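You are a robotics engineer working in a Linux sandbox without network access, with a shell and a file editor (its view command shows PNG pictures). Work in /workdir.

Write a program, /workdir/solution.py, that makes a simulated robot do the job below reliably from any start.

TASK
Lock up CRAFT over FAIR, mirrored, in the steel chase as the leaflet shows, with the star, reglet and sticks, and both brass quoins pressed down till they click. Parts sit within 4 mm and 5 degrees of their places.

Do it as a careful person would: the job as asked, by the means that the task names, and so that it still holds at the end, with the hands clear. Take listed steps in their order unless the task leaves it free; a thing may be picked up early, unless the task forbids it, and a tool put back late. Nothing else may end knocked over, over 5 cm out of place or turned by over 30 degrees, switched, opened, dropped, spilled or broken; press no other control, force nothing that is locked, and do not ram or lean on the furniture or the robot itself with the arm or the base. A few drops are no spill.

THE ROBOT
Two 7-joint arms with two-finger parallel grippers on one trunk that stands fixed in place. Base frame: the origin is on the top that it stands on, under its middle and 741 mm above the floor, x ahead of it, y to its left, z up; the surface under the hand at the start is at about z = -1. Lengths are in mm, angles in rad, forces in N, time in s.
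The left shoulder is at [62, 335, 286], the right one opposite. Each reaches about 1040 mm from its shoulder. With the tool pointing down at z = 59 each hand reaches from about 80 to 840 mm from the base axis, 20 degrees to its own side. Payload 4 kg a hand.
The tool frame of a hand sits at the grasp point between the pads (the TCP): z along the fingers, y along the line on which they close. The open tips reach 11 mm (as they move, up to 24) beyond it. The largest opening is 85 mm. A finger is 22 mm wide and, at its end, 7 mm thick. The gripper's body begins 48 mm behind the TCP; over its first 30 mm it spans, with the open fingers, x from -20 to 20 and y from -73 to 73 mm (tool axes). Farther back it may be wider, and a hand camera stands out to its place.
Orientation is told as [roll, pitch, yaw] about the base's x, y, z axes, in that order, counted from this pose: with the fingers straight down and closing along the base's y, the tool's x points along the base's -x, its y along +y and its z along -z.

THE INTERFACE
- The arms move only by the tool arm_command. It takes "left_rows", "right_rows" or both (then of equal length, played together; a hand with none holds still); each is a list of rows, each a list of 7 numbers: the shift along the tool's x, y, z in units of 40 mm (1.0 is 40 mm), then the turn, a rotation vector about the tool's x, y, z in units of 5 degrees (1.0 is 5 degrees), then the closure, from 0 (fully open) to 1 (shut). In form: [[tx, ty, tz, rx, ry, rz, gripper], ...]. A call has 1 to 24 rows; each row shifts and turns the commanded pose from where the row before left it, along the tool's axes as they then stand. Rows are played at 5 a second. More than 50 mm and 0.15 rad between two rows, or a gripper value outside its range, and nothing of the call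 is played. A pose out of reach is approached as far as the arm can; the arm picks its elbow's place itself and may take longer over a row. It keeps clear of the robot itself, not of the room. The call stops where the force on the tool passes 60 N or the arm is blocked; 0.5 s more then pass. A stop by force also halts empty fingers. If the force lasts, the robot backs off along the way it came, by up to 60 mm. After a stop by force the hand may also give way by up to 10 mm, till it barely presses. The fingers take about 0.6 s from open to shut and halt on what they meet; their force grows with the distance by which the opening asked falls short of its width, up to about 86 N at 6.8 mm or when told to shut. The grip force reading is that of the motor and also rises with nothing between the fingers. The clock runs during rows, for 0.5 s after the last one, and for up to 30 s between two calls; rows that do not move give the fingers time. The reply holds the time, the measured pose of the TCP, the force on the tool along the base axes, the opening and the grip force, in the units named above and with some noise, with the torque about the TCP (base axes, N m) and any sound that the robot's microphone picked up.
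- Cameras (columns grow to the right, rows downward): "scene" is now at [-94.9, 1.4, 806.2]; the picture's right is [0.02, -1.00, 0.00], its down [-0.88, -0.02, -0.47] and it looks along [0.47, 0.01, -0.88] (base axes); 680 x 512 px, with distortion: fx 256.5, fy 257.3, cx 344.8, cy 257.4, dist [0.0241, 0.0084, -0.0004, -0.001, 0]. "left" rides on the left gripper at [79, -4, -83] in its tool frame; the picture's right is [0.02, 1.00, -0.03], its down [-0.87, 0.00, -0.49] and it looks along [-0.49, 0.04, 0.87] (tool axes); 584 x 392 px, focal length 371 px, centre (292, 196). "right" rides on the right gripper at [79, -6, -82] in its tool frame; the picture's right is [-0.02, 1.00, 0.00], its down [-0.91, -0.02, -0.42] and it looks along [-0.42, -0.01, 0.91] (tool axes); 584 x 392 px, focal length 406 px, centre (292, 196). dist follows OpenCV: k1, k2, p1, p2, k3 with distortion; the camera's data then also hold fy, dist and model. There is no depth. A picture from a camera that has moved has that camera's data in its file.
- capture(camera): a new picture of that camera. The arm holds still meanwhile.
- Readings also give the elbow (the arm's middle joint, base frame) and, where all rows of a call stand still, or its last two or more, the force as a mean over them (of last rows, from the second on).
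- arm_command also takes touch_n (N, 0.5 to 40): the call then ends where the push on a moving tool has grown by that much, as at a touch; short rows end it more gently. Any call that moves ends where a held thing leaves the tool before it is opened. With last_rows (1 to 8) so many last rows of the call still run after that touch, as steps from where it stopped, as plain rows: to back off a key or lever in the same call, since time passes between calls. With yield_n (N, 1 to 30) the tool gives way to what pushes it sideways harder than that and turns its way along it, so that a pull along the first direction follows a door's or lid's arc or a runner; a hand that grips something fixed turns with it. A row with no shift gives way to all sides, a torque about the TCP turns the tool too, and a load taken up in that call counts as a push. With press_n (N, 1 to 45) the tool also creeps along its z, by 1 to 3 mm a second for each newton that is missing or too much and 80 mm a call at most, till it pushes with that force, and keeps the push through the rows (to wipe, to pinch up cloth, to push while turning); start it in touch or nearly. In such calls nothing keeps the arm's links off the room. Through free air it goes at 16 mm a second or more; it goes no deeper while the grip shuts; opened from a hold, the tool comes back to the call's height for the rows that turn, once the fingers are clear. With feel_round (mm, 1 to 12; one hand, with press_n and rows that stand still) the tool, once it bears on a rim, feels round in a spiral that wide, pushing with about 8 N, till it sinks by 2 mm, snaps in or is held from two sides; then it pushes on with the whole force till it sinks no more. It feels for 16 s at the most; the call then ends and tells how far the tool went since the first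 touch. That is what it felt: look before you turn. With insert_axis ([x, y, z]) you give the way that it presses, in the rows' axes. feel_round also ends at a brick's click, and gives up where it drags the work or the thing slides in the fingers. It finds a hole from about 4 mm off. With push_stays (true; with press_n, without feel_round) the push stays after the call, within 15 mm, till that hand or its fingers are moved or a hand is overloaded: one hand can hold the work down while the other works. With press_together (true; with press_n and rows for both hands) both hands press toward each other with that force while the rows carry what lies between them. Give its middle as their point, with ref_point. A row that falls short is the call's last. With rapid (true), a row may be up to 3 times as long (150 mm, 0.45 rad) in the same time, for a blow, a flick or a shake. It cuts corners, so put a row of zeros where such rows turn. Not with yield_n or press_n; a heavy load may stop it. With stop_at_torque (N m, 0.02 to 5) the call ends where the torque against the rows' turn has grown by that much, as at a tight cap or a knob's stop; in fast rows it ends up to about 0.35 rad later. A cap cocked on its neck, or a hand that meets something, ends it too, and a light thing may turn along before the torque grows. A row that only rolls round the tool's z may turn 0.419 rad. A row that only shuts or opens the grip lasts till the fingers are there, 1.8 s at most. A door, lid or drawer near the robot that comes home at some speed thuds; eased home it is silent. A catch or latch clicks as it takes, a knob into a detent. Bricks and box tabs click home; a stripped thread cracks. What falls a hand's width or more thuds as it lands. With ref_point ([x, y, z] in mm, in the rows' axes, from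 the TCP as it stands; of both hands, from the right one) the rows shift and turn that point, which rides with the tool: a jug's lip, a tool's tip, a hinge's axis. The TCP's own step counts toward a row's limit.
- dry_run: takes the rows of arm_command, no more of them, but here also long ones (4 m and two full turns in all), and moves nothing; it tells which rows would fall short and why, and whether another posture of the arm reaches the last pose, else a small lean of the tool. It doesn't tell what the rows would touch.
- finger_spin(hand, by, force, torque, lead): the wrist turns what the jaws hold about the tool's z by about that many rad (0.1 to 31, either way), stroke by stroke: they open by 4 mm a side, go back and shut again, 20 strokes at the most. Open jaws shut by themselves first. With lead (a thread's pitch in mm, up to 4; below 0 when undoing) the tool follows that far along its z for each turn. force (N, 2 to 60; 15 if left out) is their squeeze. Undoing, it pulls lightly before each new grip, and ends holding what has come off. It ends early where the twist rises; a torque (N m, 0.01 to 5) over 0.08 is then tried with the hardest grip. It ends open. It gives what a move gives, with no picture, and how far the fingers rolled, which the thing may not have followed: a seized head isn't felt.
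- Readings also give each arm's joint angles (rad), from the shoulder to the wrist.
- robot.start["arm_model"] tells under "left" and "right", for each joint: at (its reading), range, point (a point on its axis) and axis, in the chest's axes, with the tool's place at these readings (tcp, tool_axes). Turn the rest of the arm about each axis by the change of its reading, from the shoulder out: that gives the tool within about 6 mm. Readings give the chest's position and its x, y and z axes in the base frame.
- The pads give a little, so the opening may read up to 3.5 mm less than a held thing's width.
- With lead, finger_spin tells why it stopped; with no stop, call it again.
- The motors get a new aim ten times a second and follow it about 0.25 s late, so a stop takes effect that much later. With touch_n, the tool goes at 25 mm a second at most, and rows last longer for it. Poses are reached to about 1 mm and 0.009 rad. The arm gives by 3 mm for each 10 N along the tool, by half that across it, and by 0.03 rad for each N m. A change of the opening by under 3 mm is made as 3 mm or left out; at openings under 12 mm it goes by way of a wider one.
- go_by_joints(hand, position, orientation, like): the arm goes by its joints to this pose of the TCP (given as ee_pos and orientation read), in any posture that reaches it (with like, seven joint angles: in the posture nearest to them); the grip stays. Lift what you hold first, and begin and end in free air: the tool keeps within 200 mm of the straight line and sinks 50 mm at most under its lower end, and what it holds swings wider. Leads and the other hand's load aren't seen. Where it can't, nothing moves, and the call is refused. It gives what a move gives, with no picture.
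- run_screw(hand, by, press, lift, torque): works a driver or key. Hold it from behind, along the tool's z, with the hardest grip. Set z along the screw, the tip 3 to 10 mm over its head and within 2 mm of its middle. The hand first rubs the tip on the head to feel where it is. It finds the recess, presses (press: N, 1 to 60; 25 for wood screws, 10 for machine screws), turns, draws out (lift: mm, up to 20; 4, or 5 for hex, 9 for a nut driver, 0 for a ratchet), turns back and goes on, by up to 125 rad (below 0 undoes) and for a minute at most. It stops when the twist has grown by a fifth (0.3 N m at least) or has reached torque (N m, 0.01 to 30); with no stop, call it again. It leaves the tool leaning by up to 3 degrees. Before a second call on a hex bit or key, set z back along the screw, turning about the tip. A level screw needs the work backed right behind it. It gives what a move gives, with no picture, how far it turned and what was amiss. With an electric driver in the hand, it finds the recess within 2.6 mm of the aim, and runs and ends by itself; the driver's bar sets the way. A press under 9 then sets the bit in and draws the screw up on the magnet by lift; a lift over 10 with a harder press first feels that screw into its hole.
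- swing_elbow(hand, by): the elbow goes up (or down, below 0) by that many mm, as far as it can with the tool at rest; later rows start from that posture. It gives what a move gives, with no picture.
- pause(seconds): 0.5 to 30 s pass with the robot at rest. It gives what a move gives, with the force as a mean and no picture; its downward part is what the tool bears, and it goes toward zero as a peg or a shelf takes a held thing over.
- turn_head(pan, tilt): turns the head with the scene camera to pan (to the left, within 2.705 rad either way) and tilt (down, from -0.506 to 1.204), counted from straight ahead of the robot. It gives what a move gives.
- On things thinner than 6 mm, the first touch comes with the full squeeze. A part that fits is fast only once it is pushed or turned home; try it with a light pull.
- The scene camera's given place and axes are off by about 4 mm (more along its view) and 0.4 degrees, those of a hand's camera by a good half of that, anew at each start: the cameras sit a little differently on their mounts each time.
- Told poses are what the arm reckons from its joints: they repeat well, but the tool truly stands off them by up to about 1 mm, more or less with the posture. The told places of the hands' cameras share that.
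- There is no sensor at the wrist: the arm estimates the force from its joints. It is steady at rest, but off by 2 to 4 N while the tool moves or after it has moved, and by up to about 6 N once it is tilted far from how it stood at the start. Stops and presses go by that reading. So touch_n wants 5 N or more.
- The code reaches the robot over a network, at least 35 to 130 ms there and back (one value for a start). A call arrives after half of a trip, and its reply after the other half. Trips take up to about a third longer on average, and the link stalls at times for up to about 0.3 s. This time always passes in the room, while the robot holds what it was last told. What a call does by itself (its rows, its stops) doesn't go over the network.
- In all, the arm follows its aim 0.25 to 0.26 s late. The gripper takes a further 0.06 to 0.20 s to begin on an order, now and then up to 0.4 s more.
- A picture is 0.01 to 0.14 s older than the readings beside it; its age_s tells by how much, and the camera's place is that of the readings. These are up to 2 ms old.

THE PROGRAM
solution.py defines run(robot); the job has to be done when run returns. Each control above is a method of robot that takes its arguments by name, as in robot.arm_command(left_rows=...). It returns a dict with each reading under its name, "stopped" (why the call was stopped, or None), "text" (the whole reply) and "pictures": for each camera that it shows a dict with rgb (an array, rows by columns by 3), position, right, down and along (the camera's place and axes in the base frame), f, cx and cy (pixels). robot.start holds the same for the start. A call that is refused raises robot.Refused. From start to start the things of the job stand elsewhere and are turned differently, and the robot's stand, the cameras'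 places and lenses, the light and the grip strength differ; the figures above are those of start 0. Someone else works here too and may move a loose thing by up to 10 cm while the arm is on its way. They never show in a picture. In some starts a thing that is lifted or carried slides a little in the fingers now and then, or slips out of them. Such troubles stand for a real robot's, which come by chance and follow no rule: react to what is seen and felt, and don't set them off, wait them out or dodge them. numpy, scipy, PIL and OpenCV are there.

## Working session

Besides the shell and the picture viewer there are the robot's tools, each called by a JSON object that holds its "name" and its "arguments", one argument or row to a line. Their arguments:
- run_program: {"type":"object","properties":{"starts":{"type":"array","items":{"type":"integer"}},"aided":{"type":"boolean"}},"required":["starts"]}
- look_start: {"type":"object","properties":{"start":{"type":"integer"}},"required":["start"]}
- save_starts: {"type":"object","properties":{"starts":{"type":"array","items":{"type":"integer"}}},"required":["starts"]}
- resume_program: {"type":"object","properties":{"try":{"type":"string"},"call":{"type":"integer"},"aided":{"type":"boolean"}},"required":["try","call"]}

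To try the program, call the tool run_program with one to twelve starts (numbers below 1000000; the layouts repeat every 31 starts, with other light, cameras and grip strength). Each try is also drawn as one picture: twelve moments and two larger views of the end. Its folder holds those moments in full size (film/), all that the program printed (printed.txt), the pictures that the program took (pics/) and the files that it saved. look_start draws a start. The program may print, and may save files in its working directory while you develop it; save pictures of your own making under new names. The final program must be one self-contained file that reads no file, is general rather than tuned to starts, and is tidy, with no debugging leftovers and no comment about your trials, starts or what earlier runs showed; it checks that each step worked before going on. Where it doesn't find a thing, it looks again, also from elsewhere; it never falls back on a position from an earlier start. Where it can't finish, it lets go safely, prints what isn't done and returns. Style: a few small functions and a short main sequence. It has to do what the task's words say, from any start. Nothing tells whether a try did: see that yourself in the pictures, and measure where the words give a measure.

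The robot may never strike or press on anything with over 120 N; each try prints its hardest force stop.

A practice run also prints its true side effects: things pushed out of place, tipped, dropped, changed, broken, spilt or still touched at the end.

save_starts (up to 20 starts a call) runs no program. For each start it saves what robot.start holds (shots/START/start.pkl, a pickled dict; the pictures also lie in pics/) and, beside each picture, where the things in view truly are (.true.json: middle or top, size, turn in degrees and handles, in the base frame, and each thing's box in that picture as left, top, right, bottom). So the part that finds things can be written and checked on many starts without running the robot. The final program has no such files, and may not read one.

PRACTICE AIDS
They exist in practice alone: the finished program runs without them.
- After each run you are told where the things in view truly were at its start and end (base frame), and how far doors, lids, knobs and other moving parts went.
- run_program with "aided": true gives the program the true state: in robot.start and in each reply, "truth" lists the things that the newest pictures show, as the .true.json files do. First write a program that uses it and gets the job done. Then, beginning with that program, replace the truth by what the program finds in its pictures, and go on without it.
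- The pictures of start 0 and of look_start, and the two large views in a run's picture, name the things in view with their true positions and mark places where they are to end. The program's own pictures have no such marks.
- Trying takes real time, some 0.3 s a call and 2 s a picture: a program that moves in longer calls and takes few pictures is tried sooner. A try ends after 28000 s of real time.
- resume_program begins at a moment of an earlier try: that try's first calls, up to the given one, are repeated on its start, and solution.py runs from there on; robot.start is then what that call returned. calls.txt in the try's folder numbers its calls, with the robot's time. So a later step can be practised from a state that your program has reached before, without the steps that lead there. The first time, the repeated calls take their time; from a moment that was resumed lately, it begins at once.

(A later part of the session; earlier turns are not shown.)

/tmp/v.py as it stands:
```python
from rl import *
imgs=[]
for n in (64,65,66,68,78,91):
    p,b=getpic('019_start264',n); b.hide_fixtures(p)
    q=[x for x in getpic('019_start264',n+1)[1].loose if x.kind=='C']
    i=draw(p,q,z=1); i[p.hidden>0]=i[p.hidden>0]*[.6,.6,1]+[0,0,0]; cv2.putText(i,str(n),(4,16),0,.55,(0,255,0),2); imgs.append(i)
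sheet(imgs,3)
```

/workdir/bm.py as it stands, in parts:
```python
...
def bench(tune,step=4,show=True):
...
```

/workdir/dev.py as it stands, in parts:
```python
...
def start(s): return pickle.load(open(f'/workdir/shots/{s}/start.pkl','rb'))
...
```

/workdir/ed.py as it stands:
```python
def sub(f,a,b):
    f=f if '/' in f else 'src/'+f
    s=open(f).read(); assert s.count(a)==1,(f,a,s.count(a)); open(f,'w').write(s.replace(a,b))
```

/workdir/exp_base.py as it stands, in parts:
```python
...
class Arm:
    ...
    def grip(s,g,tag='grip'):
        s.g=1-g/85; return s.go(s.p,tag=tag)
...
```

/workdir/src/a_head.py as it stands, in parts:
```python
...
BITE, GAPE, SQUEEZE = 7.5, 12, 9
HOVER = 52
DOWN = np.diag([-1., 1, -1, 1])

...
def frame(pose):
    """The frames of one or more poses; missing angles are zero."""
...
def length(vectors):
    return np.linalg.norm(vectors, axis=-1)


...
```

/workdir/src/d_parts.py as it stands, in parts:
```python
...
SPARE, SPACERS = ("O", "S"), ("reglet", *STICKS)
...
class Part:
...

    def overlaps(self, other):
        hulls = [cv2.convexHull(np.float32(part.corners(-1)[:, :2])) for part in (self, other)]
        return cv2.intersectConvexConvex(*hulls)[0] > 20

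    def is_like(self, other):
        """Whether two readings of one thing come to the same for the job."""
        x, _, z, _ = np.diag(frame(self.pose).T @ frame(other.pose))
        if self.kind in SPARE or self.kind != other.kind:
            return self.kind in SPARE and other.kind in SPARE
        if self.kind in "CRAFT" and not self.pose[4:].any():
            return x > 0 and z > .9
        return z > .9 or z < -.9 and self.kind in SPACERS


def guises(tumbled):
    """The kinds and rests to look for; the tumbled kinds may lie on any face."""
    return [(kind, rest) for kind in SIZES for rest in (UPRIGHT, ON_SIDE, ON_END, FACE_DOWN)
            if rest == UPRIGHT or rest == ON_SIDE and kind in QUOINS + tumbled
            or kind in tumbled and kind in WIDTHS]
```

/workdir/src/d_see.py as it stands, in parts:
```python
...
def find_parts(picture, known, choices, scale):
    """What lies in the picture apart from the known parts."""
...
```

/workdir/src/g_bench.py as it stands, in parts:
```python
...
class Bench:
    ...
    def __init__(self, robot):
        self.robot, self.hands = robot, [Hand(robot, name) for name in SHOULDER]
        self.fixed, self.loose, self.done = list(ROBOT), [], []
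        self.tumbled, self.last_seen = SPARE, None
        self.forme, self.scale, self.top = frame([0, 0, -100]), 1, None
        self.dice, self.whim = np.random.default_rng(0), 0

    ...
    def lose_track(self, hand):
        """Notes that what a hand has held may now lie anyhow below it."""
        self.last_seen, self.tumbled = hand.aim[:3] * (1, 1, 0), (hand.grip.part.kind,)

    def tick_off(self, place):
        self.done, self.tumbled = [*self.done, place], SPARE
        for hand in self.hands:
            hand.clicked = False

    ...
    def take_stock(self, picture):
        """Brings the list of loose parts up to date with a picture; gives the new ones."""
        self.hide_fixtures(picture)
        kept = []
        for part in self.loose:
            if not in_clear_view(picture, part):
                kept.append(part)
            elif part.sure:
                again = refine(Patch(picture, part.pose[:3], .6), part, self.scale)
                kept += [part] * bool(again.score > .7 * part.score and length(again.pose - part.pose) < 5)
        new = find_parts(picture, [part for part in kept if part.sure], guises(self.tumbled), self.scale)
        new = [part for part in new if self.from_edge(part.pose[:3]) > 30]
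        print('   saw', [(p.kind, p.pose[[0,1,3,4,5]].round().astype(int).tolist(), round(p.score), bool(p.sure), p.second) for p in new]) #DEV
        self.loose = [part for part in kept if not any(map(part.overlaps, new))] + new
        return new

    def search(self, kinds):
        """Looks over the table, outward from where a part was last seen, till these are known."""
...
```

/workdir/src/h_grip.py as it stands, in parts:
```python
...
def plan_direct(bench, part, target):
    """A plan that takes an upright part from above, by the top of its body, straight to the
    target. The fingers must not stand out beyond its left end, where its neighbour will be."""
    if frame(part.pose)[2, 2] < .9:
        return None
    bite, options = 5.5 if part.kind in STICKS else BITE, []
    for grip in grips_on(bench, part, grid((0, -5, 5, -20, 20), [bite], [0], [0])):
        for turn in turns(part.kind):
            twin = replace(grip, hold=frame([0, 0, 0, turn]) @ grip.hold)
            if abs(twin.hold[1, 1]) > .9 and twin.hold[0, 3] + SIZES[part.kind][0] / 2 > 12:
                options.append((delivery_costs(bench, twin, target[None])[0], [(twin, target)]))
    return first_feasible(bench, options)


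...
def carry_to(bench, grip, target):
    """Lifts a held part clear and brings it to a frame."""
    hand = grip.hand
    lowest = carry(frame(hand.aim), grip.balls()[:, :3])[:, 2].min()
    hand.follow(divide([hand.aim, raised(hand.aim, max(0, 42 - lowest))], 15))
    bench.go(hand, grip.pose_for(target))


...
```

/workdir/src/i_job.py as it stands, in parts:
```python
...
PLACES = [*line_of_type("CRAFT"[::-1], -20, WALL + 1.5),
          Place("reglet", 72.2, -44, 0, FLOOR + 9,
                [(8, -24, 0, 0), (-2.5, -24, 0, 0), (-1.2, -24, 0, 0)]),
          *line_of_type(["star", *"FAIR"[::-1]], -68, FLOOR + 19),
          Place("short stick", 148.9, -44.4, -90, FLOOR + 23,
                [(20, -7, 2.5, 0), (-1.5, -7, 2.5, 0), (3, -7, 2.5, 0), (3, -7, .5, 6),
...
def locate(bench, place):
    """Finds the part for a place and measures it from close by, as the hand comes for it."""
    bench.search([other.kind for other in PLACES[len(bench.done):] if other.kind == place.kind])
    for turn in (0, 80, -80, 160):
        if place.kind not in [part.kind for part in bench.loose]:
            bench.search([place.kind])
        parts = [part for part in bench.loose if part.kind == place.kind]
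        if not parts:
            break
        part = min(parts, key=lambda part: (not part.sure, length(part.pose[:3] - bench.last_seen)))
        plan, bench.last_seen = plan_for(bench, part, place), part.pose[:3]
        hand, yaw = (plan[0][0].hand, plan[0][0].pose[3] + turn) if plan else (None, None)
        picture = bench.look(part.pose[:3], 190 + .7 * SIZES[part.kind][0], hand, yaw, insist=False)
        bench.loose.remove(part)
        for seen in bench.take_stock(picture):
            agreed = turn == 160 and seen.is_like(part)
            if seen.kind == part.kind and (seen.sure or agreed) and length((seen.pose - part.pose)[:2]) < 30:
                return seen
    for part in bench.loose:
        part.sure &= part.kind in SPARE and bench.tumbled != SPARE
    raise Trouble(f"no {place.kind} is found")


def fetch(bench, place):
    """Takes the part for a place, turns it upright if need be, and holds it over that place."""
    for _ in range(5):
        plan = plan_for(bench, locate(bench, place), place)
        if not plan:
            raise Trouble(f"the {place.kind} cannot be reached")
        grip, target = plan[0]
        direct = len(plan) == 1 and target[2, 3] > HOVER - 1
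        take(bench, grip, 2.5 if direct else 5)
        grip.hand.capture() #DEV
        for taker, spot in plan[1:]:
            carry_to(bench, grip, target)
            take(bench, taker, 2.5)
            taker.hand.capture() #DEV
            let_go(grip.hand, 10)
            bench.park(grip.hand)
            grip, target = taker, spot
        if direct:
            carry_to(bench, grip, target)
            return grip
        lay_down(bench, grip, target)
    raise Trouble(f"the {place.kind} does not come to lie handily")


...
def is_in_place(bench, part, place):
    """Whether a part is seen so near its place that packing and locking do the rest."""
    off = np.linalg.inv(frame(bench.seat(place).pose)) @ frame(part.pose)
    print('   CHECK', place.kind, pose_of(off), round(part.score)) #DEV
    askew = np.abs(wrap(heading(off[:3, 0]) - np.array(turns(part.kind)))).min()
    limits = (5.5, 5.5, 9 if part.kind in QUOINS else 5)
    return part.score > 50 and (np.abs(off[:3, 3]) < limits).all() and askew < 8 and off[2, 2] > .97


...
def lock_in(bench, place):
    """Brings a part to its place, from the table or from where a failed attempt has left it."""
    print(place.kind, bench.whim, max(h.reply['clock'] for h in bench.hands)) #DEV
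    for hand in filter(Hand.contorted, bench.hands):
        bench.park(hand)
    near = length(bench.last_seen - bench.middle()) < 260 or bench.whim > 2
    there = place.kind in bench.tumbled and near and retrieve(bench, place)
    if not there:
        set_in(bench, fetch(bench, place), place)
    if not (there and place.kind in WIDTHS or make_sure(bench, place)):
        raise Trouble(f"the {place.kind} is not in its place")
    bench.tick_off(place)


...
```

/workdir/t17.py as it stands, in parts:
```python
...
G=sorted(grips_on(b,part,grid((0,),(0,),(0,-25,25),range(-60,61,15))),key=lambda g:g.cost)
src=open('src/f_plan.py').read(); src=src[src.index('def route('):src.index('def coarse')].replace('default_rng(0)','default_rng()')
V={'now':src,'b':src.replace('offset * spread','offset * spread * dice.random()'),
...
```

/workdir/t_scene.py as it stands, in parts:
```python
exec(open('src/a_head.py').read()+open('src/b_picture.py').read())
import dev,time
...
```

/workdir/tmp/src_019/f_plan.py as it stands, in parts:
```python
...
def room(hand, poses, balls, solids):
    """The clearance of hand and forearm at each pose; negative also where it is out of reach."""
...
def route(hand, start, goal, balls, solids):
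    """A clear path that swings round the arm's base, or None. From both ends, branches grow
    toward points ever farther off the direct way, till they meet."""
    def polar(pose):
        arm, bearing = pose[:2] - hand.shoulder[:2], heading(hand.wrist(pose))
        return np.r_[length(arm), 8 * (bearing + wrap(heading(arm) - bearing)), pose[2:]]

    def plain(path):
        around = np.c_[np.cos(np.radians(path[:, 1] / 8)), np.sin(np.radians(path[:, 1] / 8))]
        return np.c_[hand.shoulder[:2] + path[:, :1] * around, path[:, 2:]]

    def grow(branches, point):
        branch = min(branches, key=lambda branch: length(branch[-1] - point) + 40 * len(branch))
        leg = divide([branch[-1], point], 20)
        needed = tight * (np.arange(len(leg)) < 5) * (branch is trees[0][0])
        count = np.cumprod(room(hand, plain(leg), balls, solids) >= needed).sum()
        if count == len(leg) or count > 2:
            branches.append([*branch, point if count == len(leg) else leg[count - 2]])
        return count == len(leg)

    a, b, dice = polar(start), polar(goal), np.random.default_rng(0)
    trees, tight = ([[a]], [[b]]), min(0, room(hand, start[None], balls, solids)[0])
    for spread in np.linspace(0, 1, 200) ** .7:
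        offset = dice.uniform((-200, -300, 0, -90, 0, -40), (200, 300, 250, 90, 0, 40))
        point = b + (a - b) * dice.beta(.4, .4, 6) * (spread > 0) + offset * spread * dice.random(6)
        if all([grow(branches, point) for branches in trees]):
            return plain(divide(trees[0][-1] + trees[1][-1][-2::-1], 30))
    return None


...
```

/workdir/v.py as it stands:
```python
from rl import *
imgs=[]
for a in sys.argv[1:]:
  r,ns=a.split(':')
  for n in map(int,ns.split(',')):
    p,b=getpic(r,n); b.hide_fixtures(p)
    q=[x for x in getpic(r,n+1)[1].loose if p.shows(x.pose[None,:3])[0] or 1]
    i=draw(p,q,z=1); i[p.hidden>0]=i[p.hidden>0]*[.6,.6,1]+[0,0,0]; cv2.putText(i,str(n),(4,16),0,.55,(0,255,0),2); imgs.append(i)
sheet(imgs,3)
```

{"name": "run_program", "arguments": {
  "starts": [291,295,302,282,290,292,294,306]
}}

```text
start 291: the program ran to its end; ended at 1026 s after 638 calls; force stops 0; side effects: fm s spare was pushed out of place; picture: runs/023_start291/film.png
truly, at the start (base frame, mm): letter c type block middle [422.0, 114.0, 6.0], turned -94.0 degrees; letter r type block middle [254.0, 296.0, 6.0], turned 45.0 degrees; letter a type block middle [335.0, 289.0, 6.0], turned -140.0 degrees; letter f type block middle [305.0, 162.0, 6.0], turned 94.0 degrees; letter t type block middle [361.0, -261.0, 6.0], turned 14.0 degrees; letter f type block middle [360.0, -404.0, 6.0], turned -94.0 degrees; letter a type block middle [294.0, -234.0, 6.0], turned 160.0 degrees; letter i type block middle [73.0, -65.0, 6.0], turned 167.0 degrees; letter r type block middle [462.0, -411.0, 6.0], turned 73.0 degrees; star type block middle [161.0, -319.0, 6.0], turned 176.0 degrees; thin red reglet middle [384.0, -34.0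, 2.0], turned -96.0 degrees; short spacing stick middle [474.0, 196.0, 2.0], turned -1.0 degrees; long spacing stick middle [314.0, 450.0, 2.0], turned -161.0 degrees; short quoin middle [109.0, -184.0, 2.0], turned 76.0 degrees; long quoin middle [209.0, -382.0, 2.0], turned 11.0 degrees; poster leaflet middle [546.0, -80.0, 134.0], turned -97.0 degrees
truly, at the end (base frame, mm): letter c type block middle [281.0, -116.0, 10.0], turned -97.0 degrees; letter r type block middle [284.0, -85.0, 10.0], turned -97.0 degrees; letter a type block middle [233.0, -81.0, 10.0], turned -97.0 degrees; letter f type block middle [292.0, -21.0, 10.0], turned -97.0 degrees; letter t type block middle [295.0, 6.0, 10.0], turned -97.0 degrees; letter f type block middle [230.0, -112.0, 10.0], turned -97.0 degrees; letter a type block middle [288.0, -52.0, 10.0], turned -97.0 degrees; letter i type block middle [236.0, -56.0, 10.0], turned 83.0 degrees; letter r type block middle [239.0, -33.0, 10.0], turned -97.0 degrees; star type block middle [244.0, 5.0, 10.0], turned 173.0 degrees; thin red reglet middle [262.0, -53.0, 6.0], turned -97.0 degrees; short spacing stick middle [252.0, -136.0, 6.0], turned -7.0 degrees; long spacing stick middle [208.0, -53.0, 6.0], turned 83.0 degrees; short quoin middle [250.0, -151.0, 10.0], turned 84.0 degrees; long quoin middle [193.0, -45.0, 10.0], turned 84.0 degrees; letter s type block middle [334.0, -232.0, 17.0], turned -112.0 degrees

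start 295: the program ran to its end; ended at 888 s after 557 calls; force stops 0; side effects: none; picture: runs/023_start295/film.png
truly, at the start (base frame, mm): letter c type block middle [57.0, 248.0, 4.0], turned -91.0 degrees; letter r type block middle [357.0, -216.0, 4.0], turned 85.0 degrees; letter a type block middle [114.0, -58.0, 4.0], turned 96.0 degrees; letter t type block middle [232.0, -263.0, 4.0], turned 55.0 degrees; letter f type block middle [291.0, -397.0, 4.0], turned -147.0 degrees; letter a type block middle [196.0, 134.0, 4.0], turned -3.0 degrees; letter i type block middle [456.0, -274.0, 4.0], turned 7.0 degrees; letter r type block middle [433.0, 312.0, 4.0], turned -134.0 degrees; star type block middle [139.0, 26.0, 4.0], turned -12.0 degrees; thin red reglet middle [282.0, 305.0, 0.0], turned -170.0 degrees; short spacing stick middle [355.0, -335.0, 0.0], turned -158.0 degrees; long spacing stick middle [373.0, -26.0, 0.0], turned -82.0 degrees; short quoin middle [148.0, -267.0, 0.0], turned -166.0 degrees; long quoin middle [321.0, 162.0, 0.0], turned 74.0 degrees; poster leaflet middle [526.0, 39.0, 121.0], turned -89.0 degrees; steel chase middle [268.0, -28.0, 2.0], turned -86.0 degrees
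truly, at the end (base frame, mm): letter c type block middle [305.0, -68.0, 7.0], turned -87.0 degrees; letter r type block middle [303.0, -39.0, 7.0], turned -87.0 degrees; letter a type block middle [257.0, -44.0, 7.0], turned -87.0 degrees; letter f type block middle [300.0, 20.0, 7.0], turned -87.0 degrees; letter t type block middle [299.0, 45.0, 7.0], turned -87.0 degrees; letter f type block middle [258.0, -72.0, 7.0], turned -87.0 degrees; letter a type block middle [302.0, -9.0, 7.0], turned -87.0 degrees; letter i type block middle [255.0, -21.0, 7.0], turned 93.0 degrees; letter r type block middle [254.0, 1.0, 7.0], turned -87.0 degrees; star type block middle [252.0, 36.0, 7.0], turned 93.0 degrees; thin red reglet middle [278.0, -14.0, 4.0], turned -87.0 degrees; short spacing stick middle [282.0, -90.0, 4.0], turned -177.0 degrees; long spacing stick middle [229.0, -23.0, 4.0], turned -87.0 degrees; short quoin middle [283.0, -105.0, 7.0], turned 94.0 degrees; long quoin middle [215.0, -18.0, 7.0], turned 93.0 degrees; letter s type block middle [364.0, -266.0, 4.0], turned -94.0 degrees

start 302: the program ran to its end; ended at 1010 s after 624 calls; force stops 0; side effects: fm o spare was pushed out of place; picture: runs/023_start302/film.png
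truly, at the start (base frame, mm): letter c type block middle [88.0, -117.0, 3.0], turned 151.0 degrees; letter r type block middle [116.0, 109.0, 3.0], turned 2.0 degrees; letter f type block middle [310.0, -290.0, 3.0], turned -86.0 degrees; letter t type block middle [306.0, 196.0, 3.0], turned -43.0 degrees; letter f type block middle [483.0, -111.0, 3.0], turned -3.0 degrees; letter a type block middle [248.0, 303.0, 3.0], turned -105.0 degrees; letter i type block middle [146.0, 340.0, 3.0], turned 55.0 degrees; letter r type block middle [418.0, -275.0, 3.0], turned 172.0 degrees; star type block middle [405.0, -365.0, 3.0], turned 151.0 degrees; thin red reglet middle [419.0, 72.0, 0.0], turned -81.0 degrees; short spacing stick middle [458.0, 393.0, 0.0], turned -175.0 degrees; long spacing stick middle [316.0, 339.0, 0.0], turned -6.0 degrees; short quoin middle [323.0, -147.0, 0.0], turned -171.0 degrees; long quoin middle [227.0, -170.0, 0.0], turned 159.0 degrees; poster leaflet middle [568.0, 116.0, 115.0], turned -94.0 degrees; letter s type block middle [381.0, -200.0, 3.0], turned -109.0 degrees
truly, at the end (base frame, mm): letter c type block middle [306.0, -19.0, 7.0], turned -97.0 degrees; letter r type block middle [309.0, 10.0, 7.0], turned -97.0 degrees; letter a type block middle [262.0, 13.0, 7.0], turned -97.0 degrees; letter f type block middle [258.0, -15.0, 7.0], turned -97.0 degrees; letter t type block middle [320.0, 95.0, 7.0], turned -97.0 degrees; letter f type block middle [317.0, 69.0, 7.0], turned -97.0 degrees; letter a type block middle [313.0, 41.0, 7.0], turned -97.0 degrees; letter i type block middle [264.0, 37.0, 7.0], turned 83.0 degrees; letter r type block middle [267.0, 59.0, 7.0], turned -97.0 degrees; star type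 block middle [272.0, 94.0, 7.0], turned 173.0 degrees; thin red reglet middle [289.0, 39.0, 4.0], turned -97.0 degrees; short spacing stick middle [278.0, -38.0, 4.0], turned 171.0 degrees; long spacing stick middle [238.0, 39.0, 4.0], turned -98.0 degrees; short quoin middle [277.0, -52.0, 7.0], turned 83.0 degrees; long quoin middle [224.0, 47.0, 7.0], turned 82.0 degrees

start 282: the program ran to its end; ended at 668 s after 388 calls; force stops 0; side effects: none; picture: runs/023_start282/film.png
truly, at the start (base frame, mm): letter c type block middle [471.0, 265.0, 3.0], turned -117.0 degrees; letter r type block middle [114.0, 244.0, 3.0], turned 57.0 degrees; letter a type block middle [342.0, -489.0, 3.0], turned 144.0 degrees; letter f type block middle [491.0, -460.0, 3.0], turned 7.0 degrees; letter t type block middle [332.0, -558.0, 3.0], turned -99.0 degrees; letter f type block middle [556.0, -425.0, 3.0], turned 155.0 degrees; letter a type block middle [358.0, -316.0, 3.0], turned 141.0 degrees; letter i type block middle [587.0, 217.0, 3.0], turned 58.0 degrees; letter r type block middle [166.0, -55.0, 3.0], turned -134.0 degrees; star type block middle [313.0, 254.0, 3.0], turned 70.0 degrees; thin red reglet middle [475.0, -17.0, 0.0], turned 88.0 degrees; short spacing stick middle [360.0, 133.0, 0.0], turned 65.0 degrees; long spacing stick middle [459.0, 340.0, 0.0], turned -13.0 degrees; short quoin middle [248.0, -280.0, 0.0], turned 105.0 degrees; long quoin middle [405.0, -418.0, 0.0], turned 180.0 degrees; poster leaflet middle [590.0, -120.0, 118.0], turned -91.0 degrees
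truly, at the end (base frame, mm): letter c type block middle [364.0, -130.0, 7.0], turned -90.0 degrees; letter r type block middle [114.0, 244.0, 3.0], turned 57.0 degrees; letter a type block middle [342.0, -489.0, 3.0], turned 144.0 degrees; letter f type block middle [491.0, -460.0, 3.0], turned 7.0 degrees; letter t type block middle [364.0, -2.0, 7.0], turned -90.0 degrees; letter f type block middle [364.0, -30.0, 7.0], turned -90.0 degrees; letter a type block middle [364.0, -62.0, 7.0], turned -90.0 degrees; letter i type block middle [587.0, 217.0, 3.0], turned 58.0 degrees; letter r type block middle [364.0, -96.0, 7.0], turned -90.0 degrees; star type block middle [313.0, 254.0, 3.0], turned 70.0 degrees; thin red reglet middle [464.0, 61.0, -4.0], turned 88.0 degrees; short spacing stick middle [360.0, 133.0, 0.0], turned 65.0 degrees; long spacing stick middle [459.0, 340.0, 0.0], turned -13.0 degrees; short quoin middle [248.0, -280.0, 0.0], turned 105.0 degrees; long quoin middle [405.0, -418.0, 0.0], turned 180.0 degrees; letter s type block middle [442.0, -338.0, 3.0], turned -101.0 degrees

start 290: the program ran to its end; ended at 1026 s after 615 calls; force stops 0; side effects: none; picture: runs/023_start290/film.png
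truly, at the start (base frame, mm): letter c type block middle [328.0, -394.0, 5.0], turned 133.0 degrees; letter r type block middle [156.0, -292.0, 5.0], turned -122.0 degrees; letter a type block middle [633.0, -155.0, 5.0], turned -90.0 degrees; letter f type block middle [300.0, -83.0, 5.0], turned -176.0 degrees; letter t type block middle [233.0, 341.0, 5.0], turned 50.0 degrees; letter f type block middle [287.0, -227.0, 5.0], turned -52.0 degrees; letter a type block middle [128.0, 2.0, 5.0], turned -148.0 degrees; letter i type block middle [440.0, 166.0, 5.0], turned 3.0 degrees; star type block middle [342.0, 473.0, 5.0], turned -22.0 degrees; thin red reglet middle [185.0, 399.0, 1.0], turned 0.0 degrees; short spacing stick middle [487.0, -195.0, 1.0], turned 37.0 degrees; long spacing stick middle [452.0, 3.0, 1.0], turned -90.0 degrees; short quoin middle [422.0, 528.0, 1.0], turned -20.0 degrees; long quoin middle [310.0, 260.0, 1.0], turned -163.0 degrees; poster leaflet middle [609.0, 191.0, 129.0], turned -89.0 degrees; letter s type block middle [382.0, -137.0, 6.0], turned -93.0 degrees
truly, at the end (base frame, mm): letter c type block middle [356.0, 51.0, 9.0], turned -93.0 degrees; letter r type block middle [309.0, 132.0, 9.0], turned -93.0 degrees; letter a type block middle [306.0, 83.0, 9.0], turned -93.0 degrees; letter f type block middle [361.0, 147.0, 9.0], turned -93.0 degrees; letter t type block middle [363.0, 174.0, 9.0], turned -93.0 degrees; letter f type block middle [304.0, 52.0, 9.0], turned -93.0 degrees; letter a type block middle [359.0, 116.0, 9.0], turned -93.0 degrees; letter i type block middle [307.0, 108.0, 9.0], turned -93.0 degrees; letter r type block middle [357.0, 82.0, 9.0], turned -93.0 degrees; star type block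 middle [311.0, 170.0, 9.0], turned -3.0 degrees; thin red reglet middle [333.0, 113.0, 5.0], turned -93.0 degrees; short spacing stick middle [328.0, 29.0, 5.0], turned -3.0 degrees; long spacing stick middle [279.0, 108.0, 5.0], turned -94.0 degrees; short quoin middle [327.0, 13.0, 9.0], turned -93.0 degrees; long quoin middle [263.0, 117.0, 9.0], turned -93.0 degrees; letter o type block middle [408.0, 326.0, 14.0], turned -63.0 degrees

start 292: the program ran to its end; ended at 1036 s after 613 calls; force stops 0; side effects: none; picture: runs/023_start292/film.png
truly, at the start (base frame, mm): letter c type block middle [134.0, -26.0, 11.0], turned 1.0 degrees; letter r type block middle [426.0, 235.0, 11.0], turned -43.0 degrees; letter a type block middle [245.0, 323.0, 11.0], turned -70.0 degrees; letter f type block middle [373.0, -113.0, 11.0], turned -118.0 degrees; letter t type block middle [98.0, -173.0, 11.0], turned 11.0 degrees; letter f type block middle [333.0, -159.0, 11.0], turned 69.0 degrees; letter a type block middle [480.0, -198.0, 11.0], turned -46.0 degrees; letter i type block middle [433.0, -297.0, 11.0], turned -13.0 degrees; letter r type block middle [168.0, 363.0, 11.0], turned -1.0 degrees; star type block middle [146.0, 285.0, 11.0], turned -156.0 degrees; thin red reglet middle [353.0, 533.0, 7.0], turned 151.0 degrees; short spacing stick middle [237.0, -244.0, 7.0], turned 137.0 degrees; long spacing stick middle [444.0, 93.0, 7.0], turned -76.0 degrees; short quoin middle [413.0, 323.0, 7.0], turned -102.0 degrees; long quoin middle [388.0, 440.0, 7.0], turned -151.0 degrees; poster leaflet middle [596.0, 142.0, 141.0], turned -84.0 degrees
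truly, at the end (base frame, mm): letter c type block middle [348.0, 63.0, 15.0], turned -84.0 degrees; letter r type block middle [344.0, 93.0, 15.0], turned -84.0 degrees; letter a type block middle [341.0, 126.0, 15.0], turned -84.0 degrees; letter f type block middle [337.0, 155.0, 15.0], turned -84.0 degrees; letter t type block middle [334.0, 181.0, 15.0], turned -84.0 degrees; letter f type block middle [299.0, 56.0, 15.0], turned -83.0 degrees; letter a type block middle [295.0, 86.0, 15.0], turned -83.0 degrees; letter i type block middle [293.0, 110.0, 15.0], turned 97.0 degrees; letter r type block middle [290.0, 133.0, 15.0], turned -83.0 degrees; star type block middle [286.0, 169.0, 15.0], turned -83.0 degrees; thin red reglet middle [317.0, 118.0, 11.0], turned 96.0 degrees; short spacing stick middle [325.0, 39.0, 11.0], turned -173.0 degrees; long spacing stick middle [266.0, 106.0, 11.0], turned -84.0 degrees; short quoin middle [327.0, 24.0, 14.0], turned -84.0 degrees; long quoin middle [250.0, 111.0, 14.0], turned 96.0 degrees; letter o type block middle [408.0, 379.0, 10.0], turned -91.0 degrees

start 294: the program ran to its end; ended at 936 s after 584 calls; force stops 0; side effects: none; picture: runs/023_start294/film.png
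truly, at the start (base frame, mm): letter c type block middle [273.0, 136.0, 8.0], turned -139.0 degrees; letter r type block middle [440.0, -543.0, 8.0], turned 74.0 degrees; letter a type block middle [325.0, 96.0, 8.0], turned -34.0 degrees; letter f type block middle [496.0, -399.0, 8.0], turned -45.0 degrees; letter t type block middle [475.0, 67.0, 8.0], turned 165.0 degrees; letter f type block middle [251.0, -530.0, 8.0], turned -15.0 degrees; letter a type block middle [127.0, 47.0, 8.0], turned 58.0 degrees; letter i type block middle [430.0, 23.0, 8.0], turned 101.0 degrees; letter r type block middle [137.0, -283.0, 8.0], turned -83.0 degrees; star type block middle [397.0, -305.0, 8.0], turned -86.0 degrees; thin red reglet middle [338.0, 216.0, 5.0], turned 4.0 degrees; short spacing stick middle [416.0, -455.0, 5.0], turned -86.0 degrees; long spacing stick middle [457.0, -107.0, 5.0], turned -94.0 degrees; short quoin middle [205.0, -333.0, 5.0], turned 125.0 degrees; long quoin middle [251.0, 294.0, 5.0], turned 50.0 degrees; letter s type block middle [414.0, -366.0, 14.0], turned 93.0 degrees
truly, at the end (base frame, mm): letter c type block middle [371.0, -151.0, 12.0], turned -94.0 degrees; letter r type block middle [373.0, -123.0, 12.0], turned -94.0 degrees; letter a type block middle [375.0, -91.0, 12.0], turned -94.0 degrees; letter f type block middle [377.0, -63.0, 12.0], turned -94.0 degrees; letter t type block middle [378.0, -38.0, 12.0], turned -94.0 degrees; letter f type block middle [324.0, -150.0, 12.0], turned -94.0 degrees; letter a type block middle [326.0, -122.0, 12.0], turned -94.0 degrees; letter i type block middle [327.0, -99.0, 12.0], turned 86.0 degrees; letter r type block middle [329.0, -77.0, 12.0], turned -94.0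 degrees; star type block middle [331.0, -42.0, 12.0], turned -94.0 degrees; thin red reglet middle [351.0, -94.0, 9.0], turned 86.0 degrees; short spacing stick middle [345.0, -171.0, 9.0], turned -4.0 degrees; long spacing stick middle [300.0, -99.0, 9.0], turned -94.0 degrees; short quoin middle [345.0, -185.0, 12.0], turned 86.0 degrees; long quoin middle [287.0, -90.0, 12.0], turned 86.0 degrees; letter s type block middle [414.0, -366.0, 14.0], turned 93.0 degrees

start 306: the program ran to its end; ended at 1206 s after 727 calls; force stops 0; side effects: none; picture: runs/023_start306/film.png
truly, at the start (base frame, mm): letter c type block middle [403.0, 190.0, 11.0], turned 174.0 degrees; letter r type block middle [193.0, -75.0, 11.0], turned -61.0 degrees; letter a type block middle [524.0, 454.0, 11.0], turned 51.0 degrees; letter f type block middle [538.0, -349.0, 11.0], turned -138.0 degrees; letter t type block middle [494.0, 146.0, 11.0], turned 171.0 degrees; letter a type block middle [144.0, 67.0, 11.0], turned 89.0 degrees; letter i type block middle [241.0, -189.0, 11.0], turned -7.0 degrees; letter r type block middle [109.0, -2.0, 11.0], turned 7.0 degrees; star type block middle [379.0, -290.0, 11.0], turned 2.0 degrees; thin red reglet middle [173.0, 293.0, 7.0], turned -132.0 degrees; short spacing stick middle [202.0, -348.0, 7.0], turned -140.0 degrees; long spacing stick middle [453.0, 23.0, 7.0], turned -89.0 degrees; short quoin middle [433.0, -148.0, 7.0], turned -180.0 degrees; long quoin middle [441.0, 361.0, 7.0], turned -59.0 degrees; letter s type block middle [475.0, -203.0, 16.0], turned 104.0 degrees; poster leaflet middle [632.0, 39.0, 128.0], turned -90.0 degrees
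truly, at the end (base frame, mm): letter c type block middle [373.0, -8.0, 14.0], turned -91.0 degrees; letter r type block middle [374.0, 21.0, 14.0], turned -91.0 degrees; letter a type block middle [326.0, 20.0, 14.0], turned -91.0 degrees; letter f type block middle [326.0, -9.0, 14.0], turned -91.0 degrees; letter t type block middle [375.0, 106.0, 14.0], turned -91.0 degrees; letter f type block middle [375.0, 81.0, 14.0], turned -91.0 degrees; letter a type block middle [374.0, 52.0, 14.0], turned -91.0 degrees; letter i type block middle [327.0, 43.0, 14.0], turned -91.0 degrees; letter r type block middle [327.0, 65.0, 14.0], turned -91.0 degrees; star type block middle [328.0, 100.0, 14.0], turned 89.0 degrees; thin red reglet middle [351.0, 48.0, 11.0], turned -91.0 degrees; short spacing stick middle [349.0, -29.0, 11.0], turned 179.0 degrees; long spacing stick middle [300.0, 42.0, 11.0], turned -91.0 degrees; short quoin middle [348.0, -43.0, 14.0], turned 89.0 degrees; long quoin middle [286.0, 49.0, 14.0], turned 89.0 degrees; letter o type block middle [406.0, 289.0, 11.0], turned -52.0 degrees
```

```bash
cd /workdir; for s in 291 295 302 282 290 292 294 306; do echo "== $s snaps $(grep -c snap runs/023_start$s/log.txt)"; grep "TROUBLE\|Not done\|CRASH" runs/023_start$s/log.txt | cut -c1-130; done; for s in 291 302; do echo == $s; grep -o "^[0-9/]*\|('[SO]', [^)]*)" runs/023_start$s/log.txt | awk '/^[0-9]/{l=$0;next}{print l,$0}'; done
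```

```text
== 291 snaps 2
547/84 TROUBLE the long quoin has left the fingers
576/88 TROUBLE the long quoin has left the fingers
== 295 snaps 2
== 302 snaps 2
225/40 TROUBLE the C is not between the fingers
== 282 snaps 0
119/23 TROUBLE the F has left the fingers
310/54 TROUBLE the reglet is not between the fingers
330/56 TROUBLE the reglet is not between the fingers
344/57 TROUBLE the reglet is not between the fingers
358/58 TROUBLE the reglet is not between the fingers
372/59 TROUBLE the reglet is not between the fingers
385/60 TROUBLE the reglet is not between the fingers
388/60 Not done, since the reglet is not between the fingers. Not in place: reglet, star, R, I, A, F, short stick, long stick, sho
== 290 snaps 2
142/27 TROUBLE the A is not between the fingers
== 292 snaps 2
== 294 snaps 2
287/53 TROUBLE the R is not between the fingers
511/83 TROUBLE the long quoin has left the fingers
== 306 snaps 2
308/52 TROUBLE the R is not between the fingers
357/59 TROUBLE the I has left the fingers
396/68 TROUBLE the I has left the fingers
573/97 TROUBLE the short quoin has left the fingers
== 291
66/13 ('S', [342, -336, 266, 90, 0], 168, True, 13)
69/14 ('O', [381, 175, 82, 0, 0], 345, True, 240)
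476/76 ('S', [335, -234, 248, 90, 0], 188, True, 20)
== 302
63/13 ('O', [429, 262, 72, 90, 0], 71, False, 51)
69/14 ('O', [428, 263, 74, 90, 0], 154, True, 41)
72/15 ('S', [381, -201, 250, 0, 0], 306, True, 242)
463/76 ('S', [426, 265, 65, 90, 0], 150, True, 38)
490/79 ('O', [414, 119, 90, 90, 0], 83, False, 48)
```

```bash
cd /workdir; grep "plan \|search\|STRAIGHT\|!\| 0 [0-9.]*$" runs/023_start291/log.txt | awk -F/ '$1<480' | sed 's/\.0\b//g' | cut -c1-150 | awk '{k=$2 $3 $4 $5; if(k!=p) print; p=k}'; echo; awk -F/ '$1>=452 && $1<=492' runs/023_start302/log.txt | grep -v "posture\|   chase\|slide" | sed 's/\.0\b//g' | cut -c1-220
```

```text
63/12   search [ 257. -265.    0.]
66/13   search [377.  35.   0.]
69/14   search [  77. -145.    0.]
72/15   search [107. 125.   0.]
75/16   search [497. 245.   0.]
81/17   search [227. 425.   0.]
84/18 T 0 182.1
87/18   plan [('right', [362, -261, 34, 193, 0, 0], 42.4, [288, -4, 76, 83, 0, 0])]
91/19   plan [('right', [361, -261, 34, 193, 0, 0], 42.4, [288, -4, 76, 83, 0, 0])]
109/22 F 0 218
110/22   plan [('right', [305, 162, 34, 94, 0, 0], 42.4, [285, -30, 76, 263, 0, 0])]
132/26 A 0 247.3
133/26   plan [('right', [295, -233, 34, 161, 0, 0], 42.4, [282, -61, 76, 263, 0, 0])]
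155/30 R 0 275
156/30   plan [('right', [255, 296, 34, 226, 0, 0], 42.4, [277, -95, 76, 83, 0, 0])]
160/31   plan [('right', [254, 296, 34, 226, 0, 0], 42.4, [277, -95, 76, 83, 0, 0])]
178/34 C 0 305
179/34   plan [('right', [421, 114, 34, 266, 0, 0], 42.4, [274, -126, 76, 263, 0, 0])]
201/38 reglet 0 334.4
204/38    STRAIGHTEN right [-2.74 -0.32 -1.68  1.66 -0.32  1.45  0.44]
207/38   plan [('right', [383, -34, 33, 264, 0, 0], 8.5, [237, -59, 77, 263, 0, 0])]
211/39   plan [('right', [384, -34, 33, 264, 0, 0], 8.5, [237, -59, 77, 263, 0, 0])]
233/42 star 0 387.4
234/42   plan [('right', [172, -320, 29, 176, 0, -30], 42.4, [289, -245, 29, 180, 0, -30])]
238/43   plan [('right', [171, -320, 29, 176, 0, -30], 42.4, [257, -240, 29, 210, 0, -30])]
256/45   plan [('left', [248, -245, 34, 120, 0, 0], 42.4, [237, -6, 76, 83, 0, 0])]
261/46   plan [('left', [247, -246, 34, 121, 0, 0], 42.4, [237, -6, 76, 83, 0, 0])]
279/49 R 0 468.9
283/49   plan [('right', [462, -411, 34, 72, 0, 0], 42.4, [232, -42, 76, 263, 0, 0])]
287/50   plan [('right', [461, -411, 34, 73, 0, 0], 42.4, [232, -42, 76, 263, 0, 0])]
306/53 I 0 508.5
310/53   plan [('left', [71, -74, 29, 76, 0, -15], 15.1, [281, 107, 30, 120, 0, -15])]
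315/54   plan [('left', [70, -73, 29, 77, 0, -15], 15.1, [217, 106, 30, 90, 0, -15])]
327/55   plan [('left', [222, 115, 34, 180, 0, 0], 42.4, [229, -71, 76, 83, 0, 0])]
331/56   plan [('left', [224, 114, 34, 180, 0, 0], 42.4, [229, -71, 76, 83, 0, 0])]
349/59 A 0 573.6
350/59   plan [('left', [334, 289, 34, 40, 0, 0], 42.4, [226, -90, 76, 83, 0, 0])]
354/60   plan [('left', [335, 288, 34, 40, 0, 0], 42.4, [226, -90, 76, 83, 0, 0])]
372/63 F 0 603.9
376/63   plan [('right', [360, -405, 34, 266, 0, 0], 42.4, [223, -120, 76, 263, 0, 0])]
380/64   plan [('right', [360, -404, 34, 266, 0, 0], 42.4, [223, -120, 76, 263, 0, 0])]
398/67 short stick 0 641.4
402/67   plan [('left', [470, 196, 35, 179, 0, 0], 12.7, [238, -151, 79, 173, 0, 0])]
406/68   plan [('left', [469, 196, 35, 179, 0, 0], 12.7, [238, -151, 79, 173, 0, 0])]
427/70 long stick 0 686.7
428/70   plan [('left', [314, 449, 35, 199, 0, 0], 12.7, [188, -59, 79, 83, 0, 0])]
433/71   plan [('left', [315, 450, 35, 199, 0, 0], 12.7, [188, -59, 79, 83, 0, 0])]
456/73 short quoin 0 730
457/73   plan [('left', [109, -184, 28, 166, 0, 0], 22.2, [305, 112, 29, 150, 0, 0])]
461/74   plan [('left', [108, -184, 28, 165, 0, 0], 22.2, [245, -248, 29, 150, 0, 0])]
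473/75   plan [('left', [245, -248, 28, 150, 0, 0], 22.2, [335, 112, 28, 150, 0, -0])]
477/76   plan [('left', [244, -248, 28, 150, 0, 0], 22.2, [335, 112, 29, 150, 0, 0])]

459/75    CHECK F [ 1.33 -1.05  0.    2.    0.    0.  ] 182
459/75 short stick 0 749.9
460/75   plan [('left', [458, 395, 34, 185, 0, 0], 11.9, [272, -55, 78, 173, 0, 0])]
463/76    saw [('S', [426, 265, 65, 90, 0], 150, True, 38), ('short stick', [458, 394, 4, 0, 0], 166, True, 74)]
464/76   plan [('left', [458, 394, 34, 184, 0, 0], 11.9, [272, -55, 78, 173, 0, 0])]
468/76    gap 12 11.9 25.4 [-1.3 -0.8 -0.5] [-0.58  0.24  0.5 ]
474/78    held [ 0.42 -3.58 -4.5 ] 1 14
475/78    down True -0.3 [ 1.02 -0.99  0.9 ]
485/78    touch -0.4 [-0.3 -1.5  1.9] False
486/78 long stick 0 789.6
487/78   plan [('left', [315, 342, 34, 174, 0, 0], 11.9, [219, 34, 78, 83, 0, 0])]
490/79    saw [('O', [414, 119, 90, 90, 0], 83, False, 48), ('long stick', [315, 341, 174, 0, 0], 301, True, 174)]
491/79   plan [('left', [315, 341, 34, 174, 0, 0], 11.9, [219, 34, 78, 83, 0, 0])]
```

```bash
cd /workdir; awk -F/ '$1>=296 && $1<=345' runs/023_start282/log.txt | grep -v "posture\|   chase\|slide" | sed 's/\.0\b//g' | cut -c1-200; python3 v.py 023_start282:54,55,56 023_start291:64,65,13
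```

```text
300/53    CHECK C [ 1.19 -1.21  0.   -0.    0.    0.  ] 252
300/53 reglet 0 519.4
301/53   plan [('left', [476, -17, 33, 88, 0, 0], 8.8, [314, -75, 77, 90, 0, 0])]
304/54    saw [('reglet', [476, -17, 88, 0, 0], 246, True, 0)]
305/54   plan [('left', [476, -17, 33, 88, 0, 0], 8.8, [314, -75, 77, 90, 0, 0])]
309/54    gap 0 8.8 48.3 [ 0.1 -0.8  1. ] [ 0.26 -0.16  0.34]
310/54 TROUBLE the reglet is not between the fingers
314/54    STRAIGHTEN left [ 0.57  0.37  1.68  1.72 -0.37  1.47  0.5 ]
316/54 reglet 1 545.4
317/54   plan [('right', [475, -22, 33, 268, 0, 0], 8.8, [314, -80, 77, 270, 0, 0])]
320/55    saw [('reglet', [466, 62, 88, 0, 0], 161, False, 92)]
321/55   plan [('right', [466, 62, 33, 268, 0, 0], 8.8, [314, -75, 77, 270, 0, 0])]
324/56    saw [('reglet', [465, 59, 88, 0, 0], 181, True, 101)]
325/56   plan [('right', [465, 59, 33, 268, 0, 0], 8.8, [314, -75, 77, 270, 0, 0])]
329/56    gap 0 8.8 49.4 [ 0.6 -0.1  1.9] [-0.54  0.03 -0.31]
330/56 TROUBLE the reglet is not between the fingers
334/56 reglet 2 574.8
335/56   plan [('left', [465, 54, 33, 88, 0, 0], 8.8, [314, -80, 77, 90, 0, 0])]
338/57    saw [('reglet', [468, 63, 88, 0, 0], 173, True, 97)]
339/57   plan [('left', [468, 68, 33, 88, 0, 0], 8.8, [314, -70, 77, 90, 0, 0])]
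343/57    gap 0 8.8 50 [ 0.7 -0.6  1.7] [-0.07  0.9   0.24]
344/57 TROUBLE the reglet is not between the fingers
```

View /tmp/m.png

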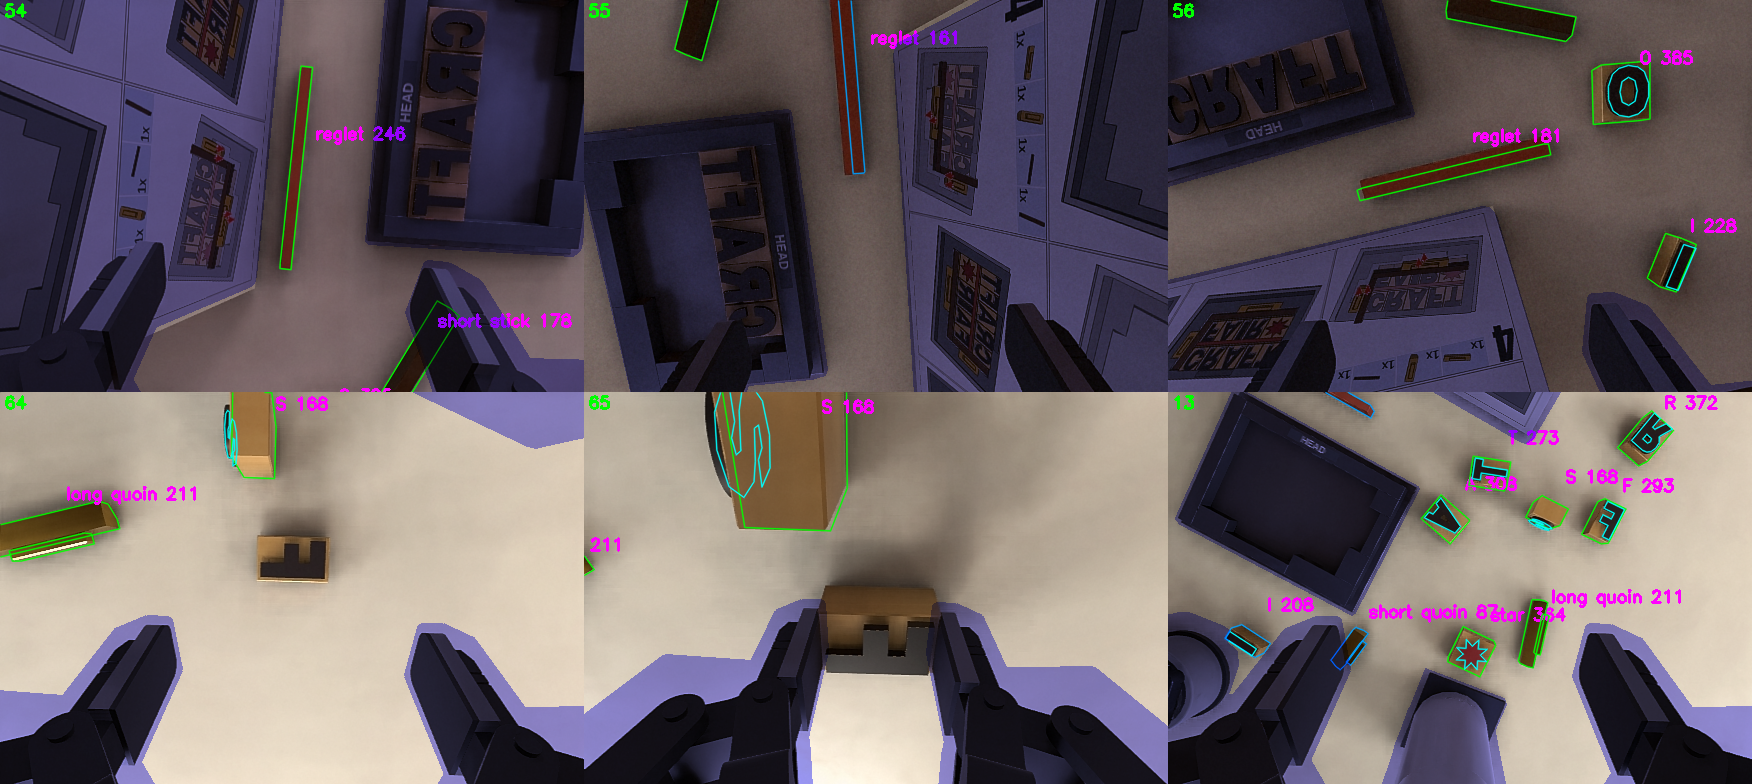

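```bash
cd /workdir; python3 - <<'E'
from ed import sub
sub('g_bench.py','self.tumbled, self.last_seen = SPARE, None','self.sought, self.last_seen, self.released = (), None, False')
sub('g_bench.py','self.last_seen, self.tumbled = hand.aim[:3] * (1, 1, 0), (hand.grip.part.kind,)','self.last_seen, self.released = hand.aim[:3] * (1, 1, 0), True')
sub('g_bench.py','self.done, self.tumbled = [*self.done, place], SPARE','self.done, self.released = [*self.done, place], False')
sub('g_bench.py','''        new = find_parts(picture, [part for part in kept if part.sure], guises(self.tumbled), self.scale)
''','''        known = [part for part in kept if part.sure]
        tumbled = self.sought + SPARE * (len(spares(known)) < len(SPARE))
        new = find_parts(picture, known, guises(tumbled), self.scale)
''')
sub('d_parts.py','''def guises(''','''def spares(parts):
    return [part for part in parts if part.kind in SPARE]


def guises(''')
sub('i_job.py','''key=lambda part: (not part.sure, length(part.pose[:3] - bench.last_seen)))''','''key=lambda part: (not part.sure, not part.is_upright(),
                                            length(part.pose[:3] - bench.last_seen)))''')
sub('d_parts.py','''    def overlaps(self''','''    def is_upright(self):
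        return frame(self.pose)[2, 2] > .97

    def overlaps(self''')
sub('d_parts.py','and not self.pose[4:].any():','and self.is_upright():')
sub('h_grip.py','''    if frame(part.pose)[2, 2] < .9:
''','''    if not part.is_upright():
''')
sub('i_job.py','and askew < 8 and off[2, 2] > .97','and askew < 8 and part.is_upright()')
sub('i_job.py','''        part.sure &= part.kind in SPARE and bench.tumbled != SPARE
''','''        part.sure &= part.kind in SPARE and len(spares(bench.loose)) <= len(SPARE)
''')
sub('i_job.py','''    there = place.kind in bench.tumbled and near''','''    there = bench.released and near''')
sub('i_job.py','''    bench.search([other.kind for other in PLACES[len(bench.done):] if other.kind == place.kind])
''','''    bench.sought = (place.kind,)
    bench.search([other.kind for other in PLACES[len(bench.done):] if other.kind == place.kind])
''')
sub('i_job.py','2.5 if direct else 5','2.5 if direct or place.kind in SPACERS else 5')
sub('f_plan.py','''        needed = tight * (np.arange(len(leg)) < 5) * (branch is trees[0][0])
''','''        needed = np.min([np.interp(length(leg - end), (100, 200), (margin, BERTH))
                         for end, margin in zip((a, b), margins)], 0)
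''')
sub('f_plan.py','''    trees, tight = ([[a]], [[b]]), min(0, room(hand, start[None], balls, solids)[0])
''','''    trees, clear = ([[a]], [[b]]), room(hand, np.array([start, goal]), balls, solids)
    margins = np.clip(np.minimum(clear, .6 * clear), (-100, 0), BERTH)
''')
sub('f_plan.py','''    toward points ever farther off the direct way, till they meet."""''','''    toward points ever farther off the direct way, till they meet. Only near a tight end does
    it pass close to things."""''')
sub('a_head.py','''HOVER = 52
''','''# How high a part is held over its place, and how wide a berth things are given on the way.
HOVER, BERTH = 56, 14
''')
sub('h_grip.py','42 - lowest','48 - lowest')
E
grep -n "tumbled" src/[e-z]*.py; sh build.sh; timeout 570 python3 off.py 2>&1 | cut -c1-200 | awk '{t+=$2} /FAIL/{print} END{print NR,t}'
```

```text
src/g_bench.py:164:        tumbled = self.sought + SPARE * (len(spares(known)) < len(SPARE))
src/g_bench.py:165:        new = find_parts(picture, known, guises(tumbled), self.scale)
31 299
```

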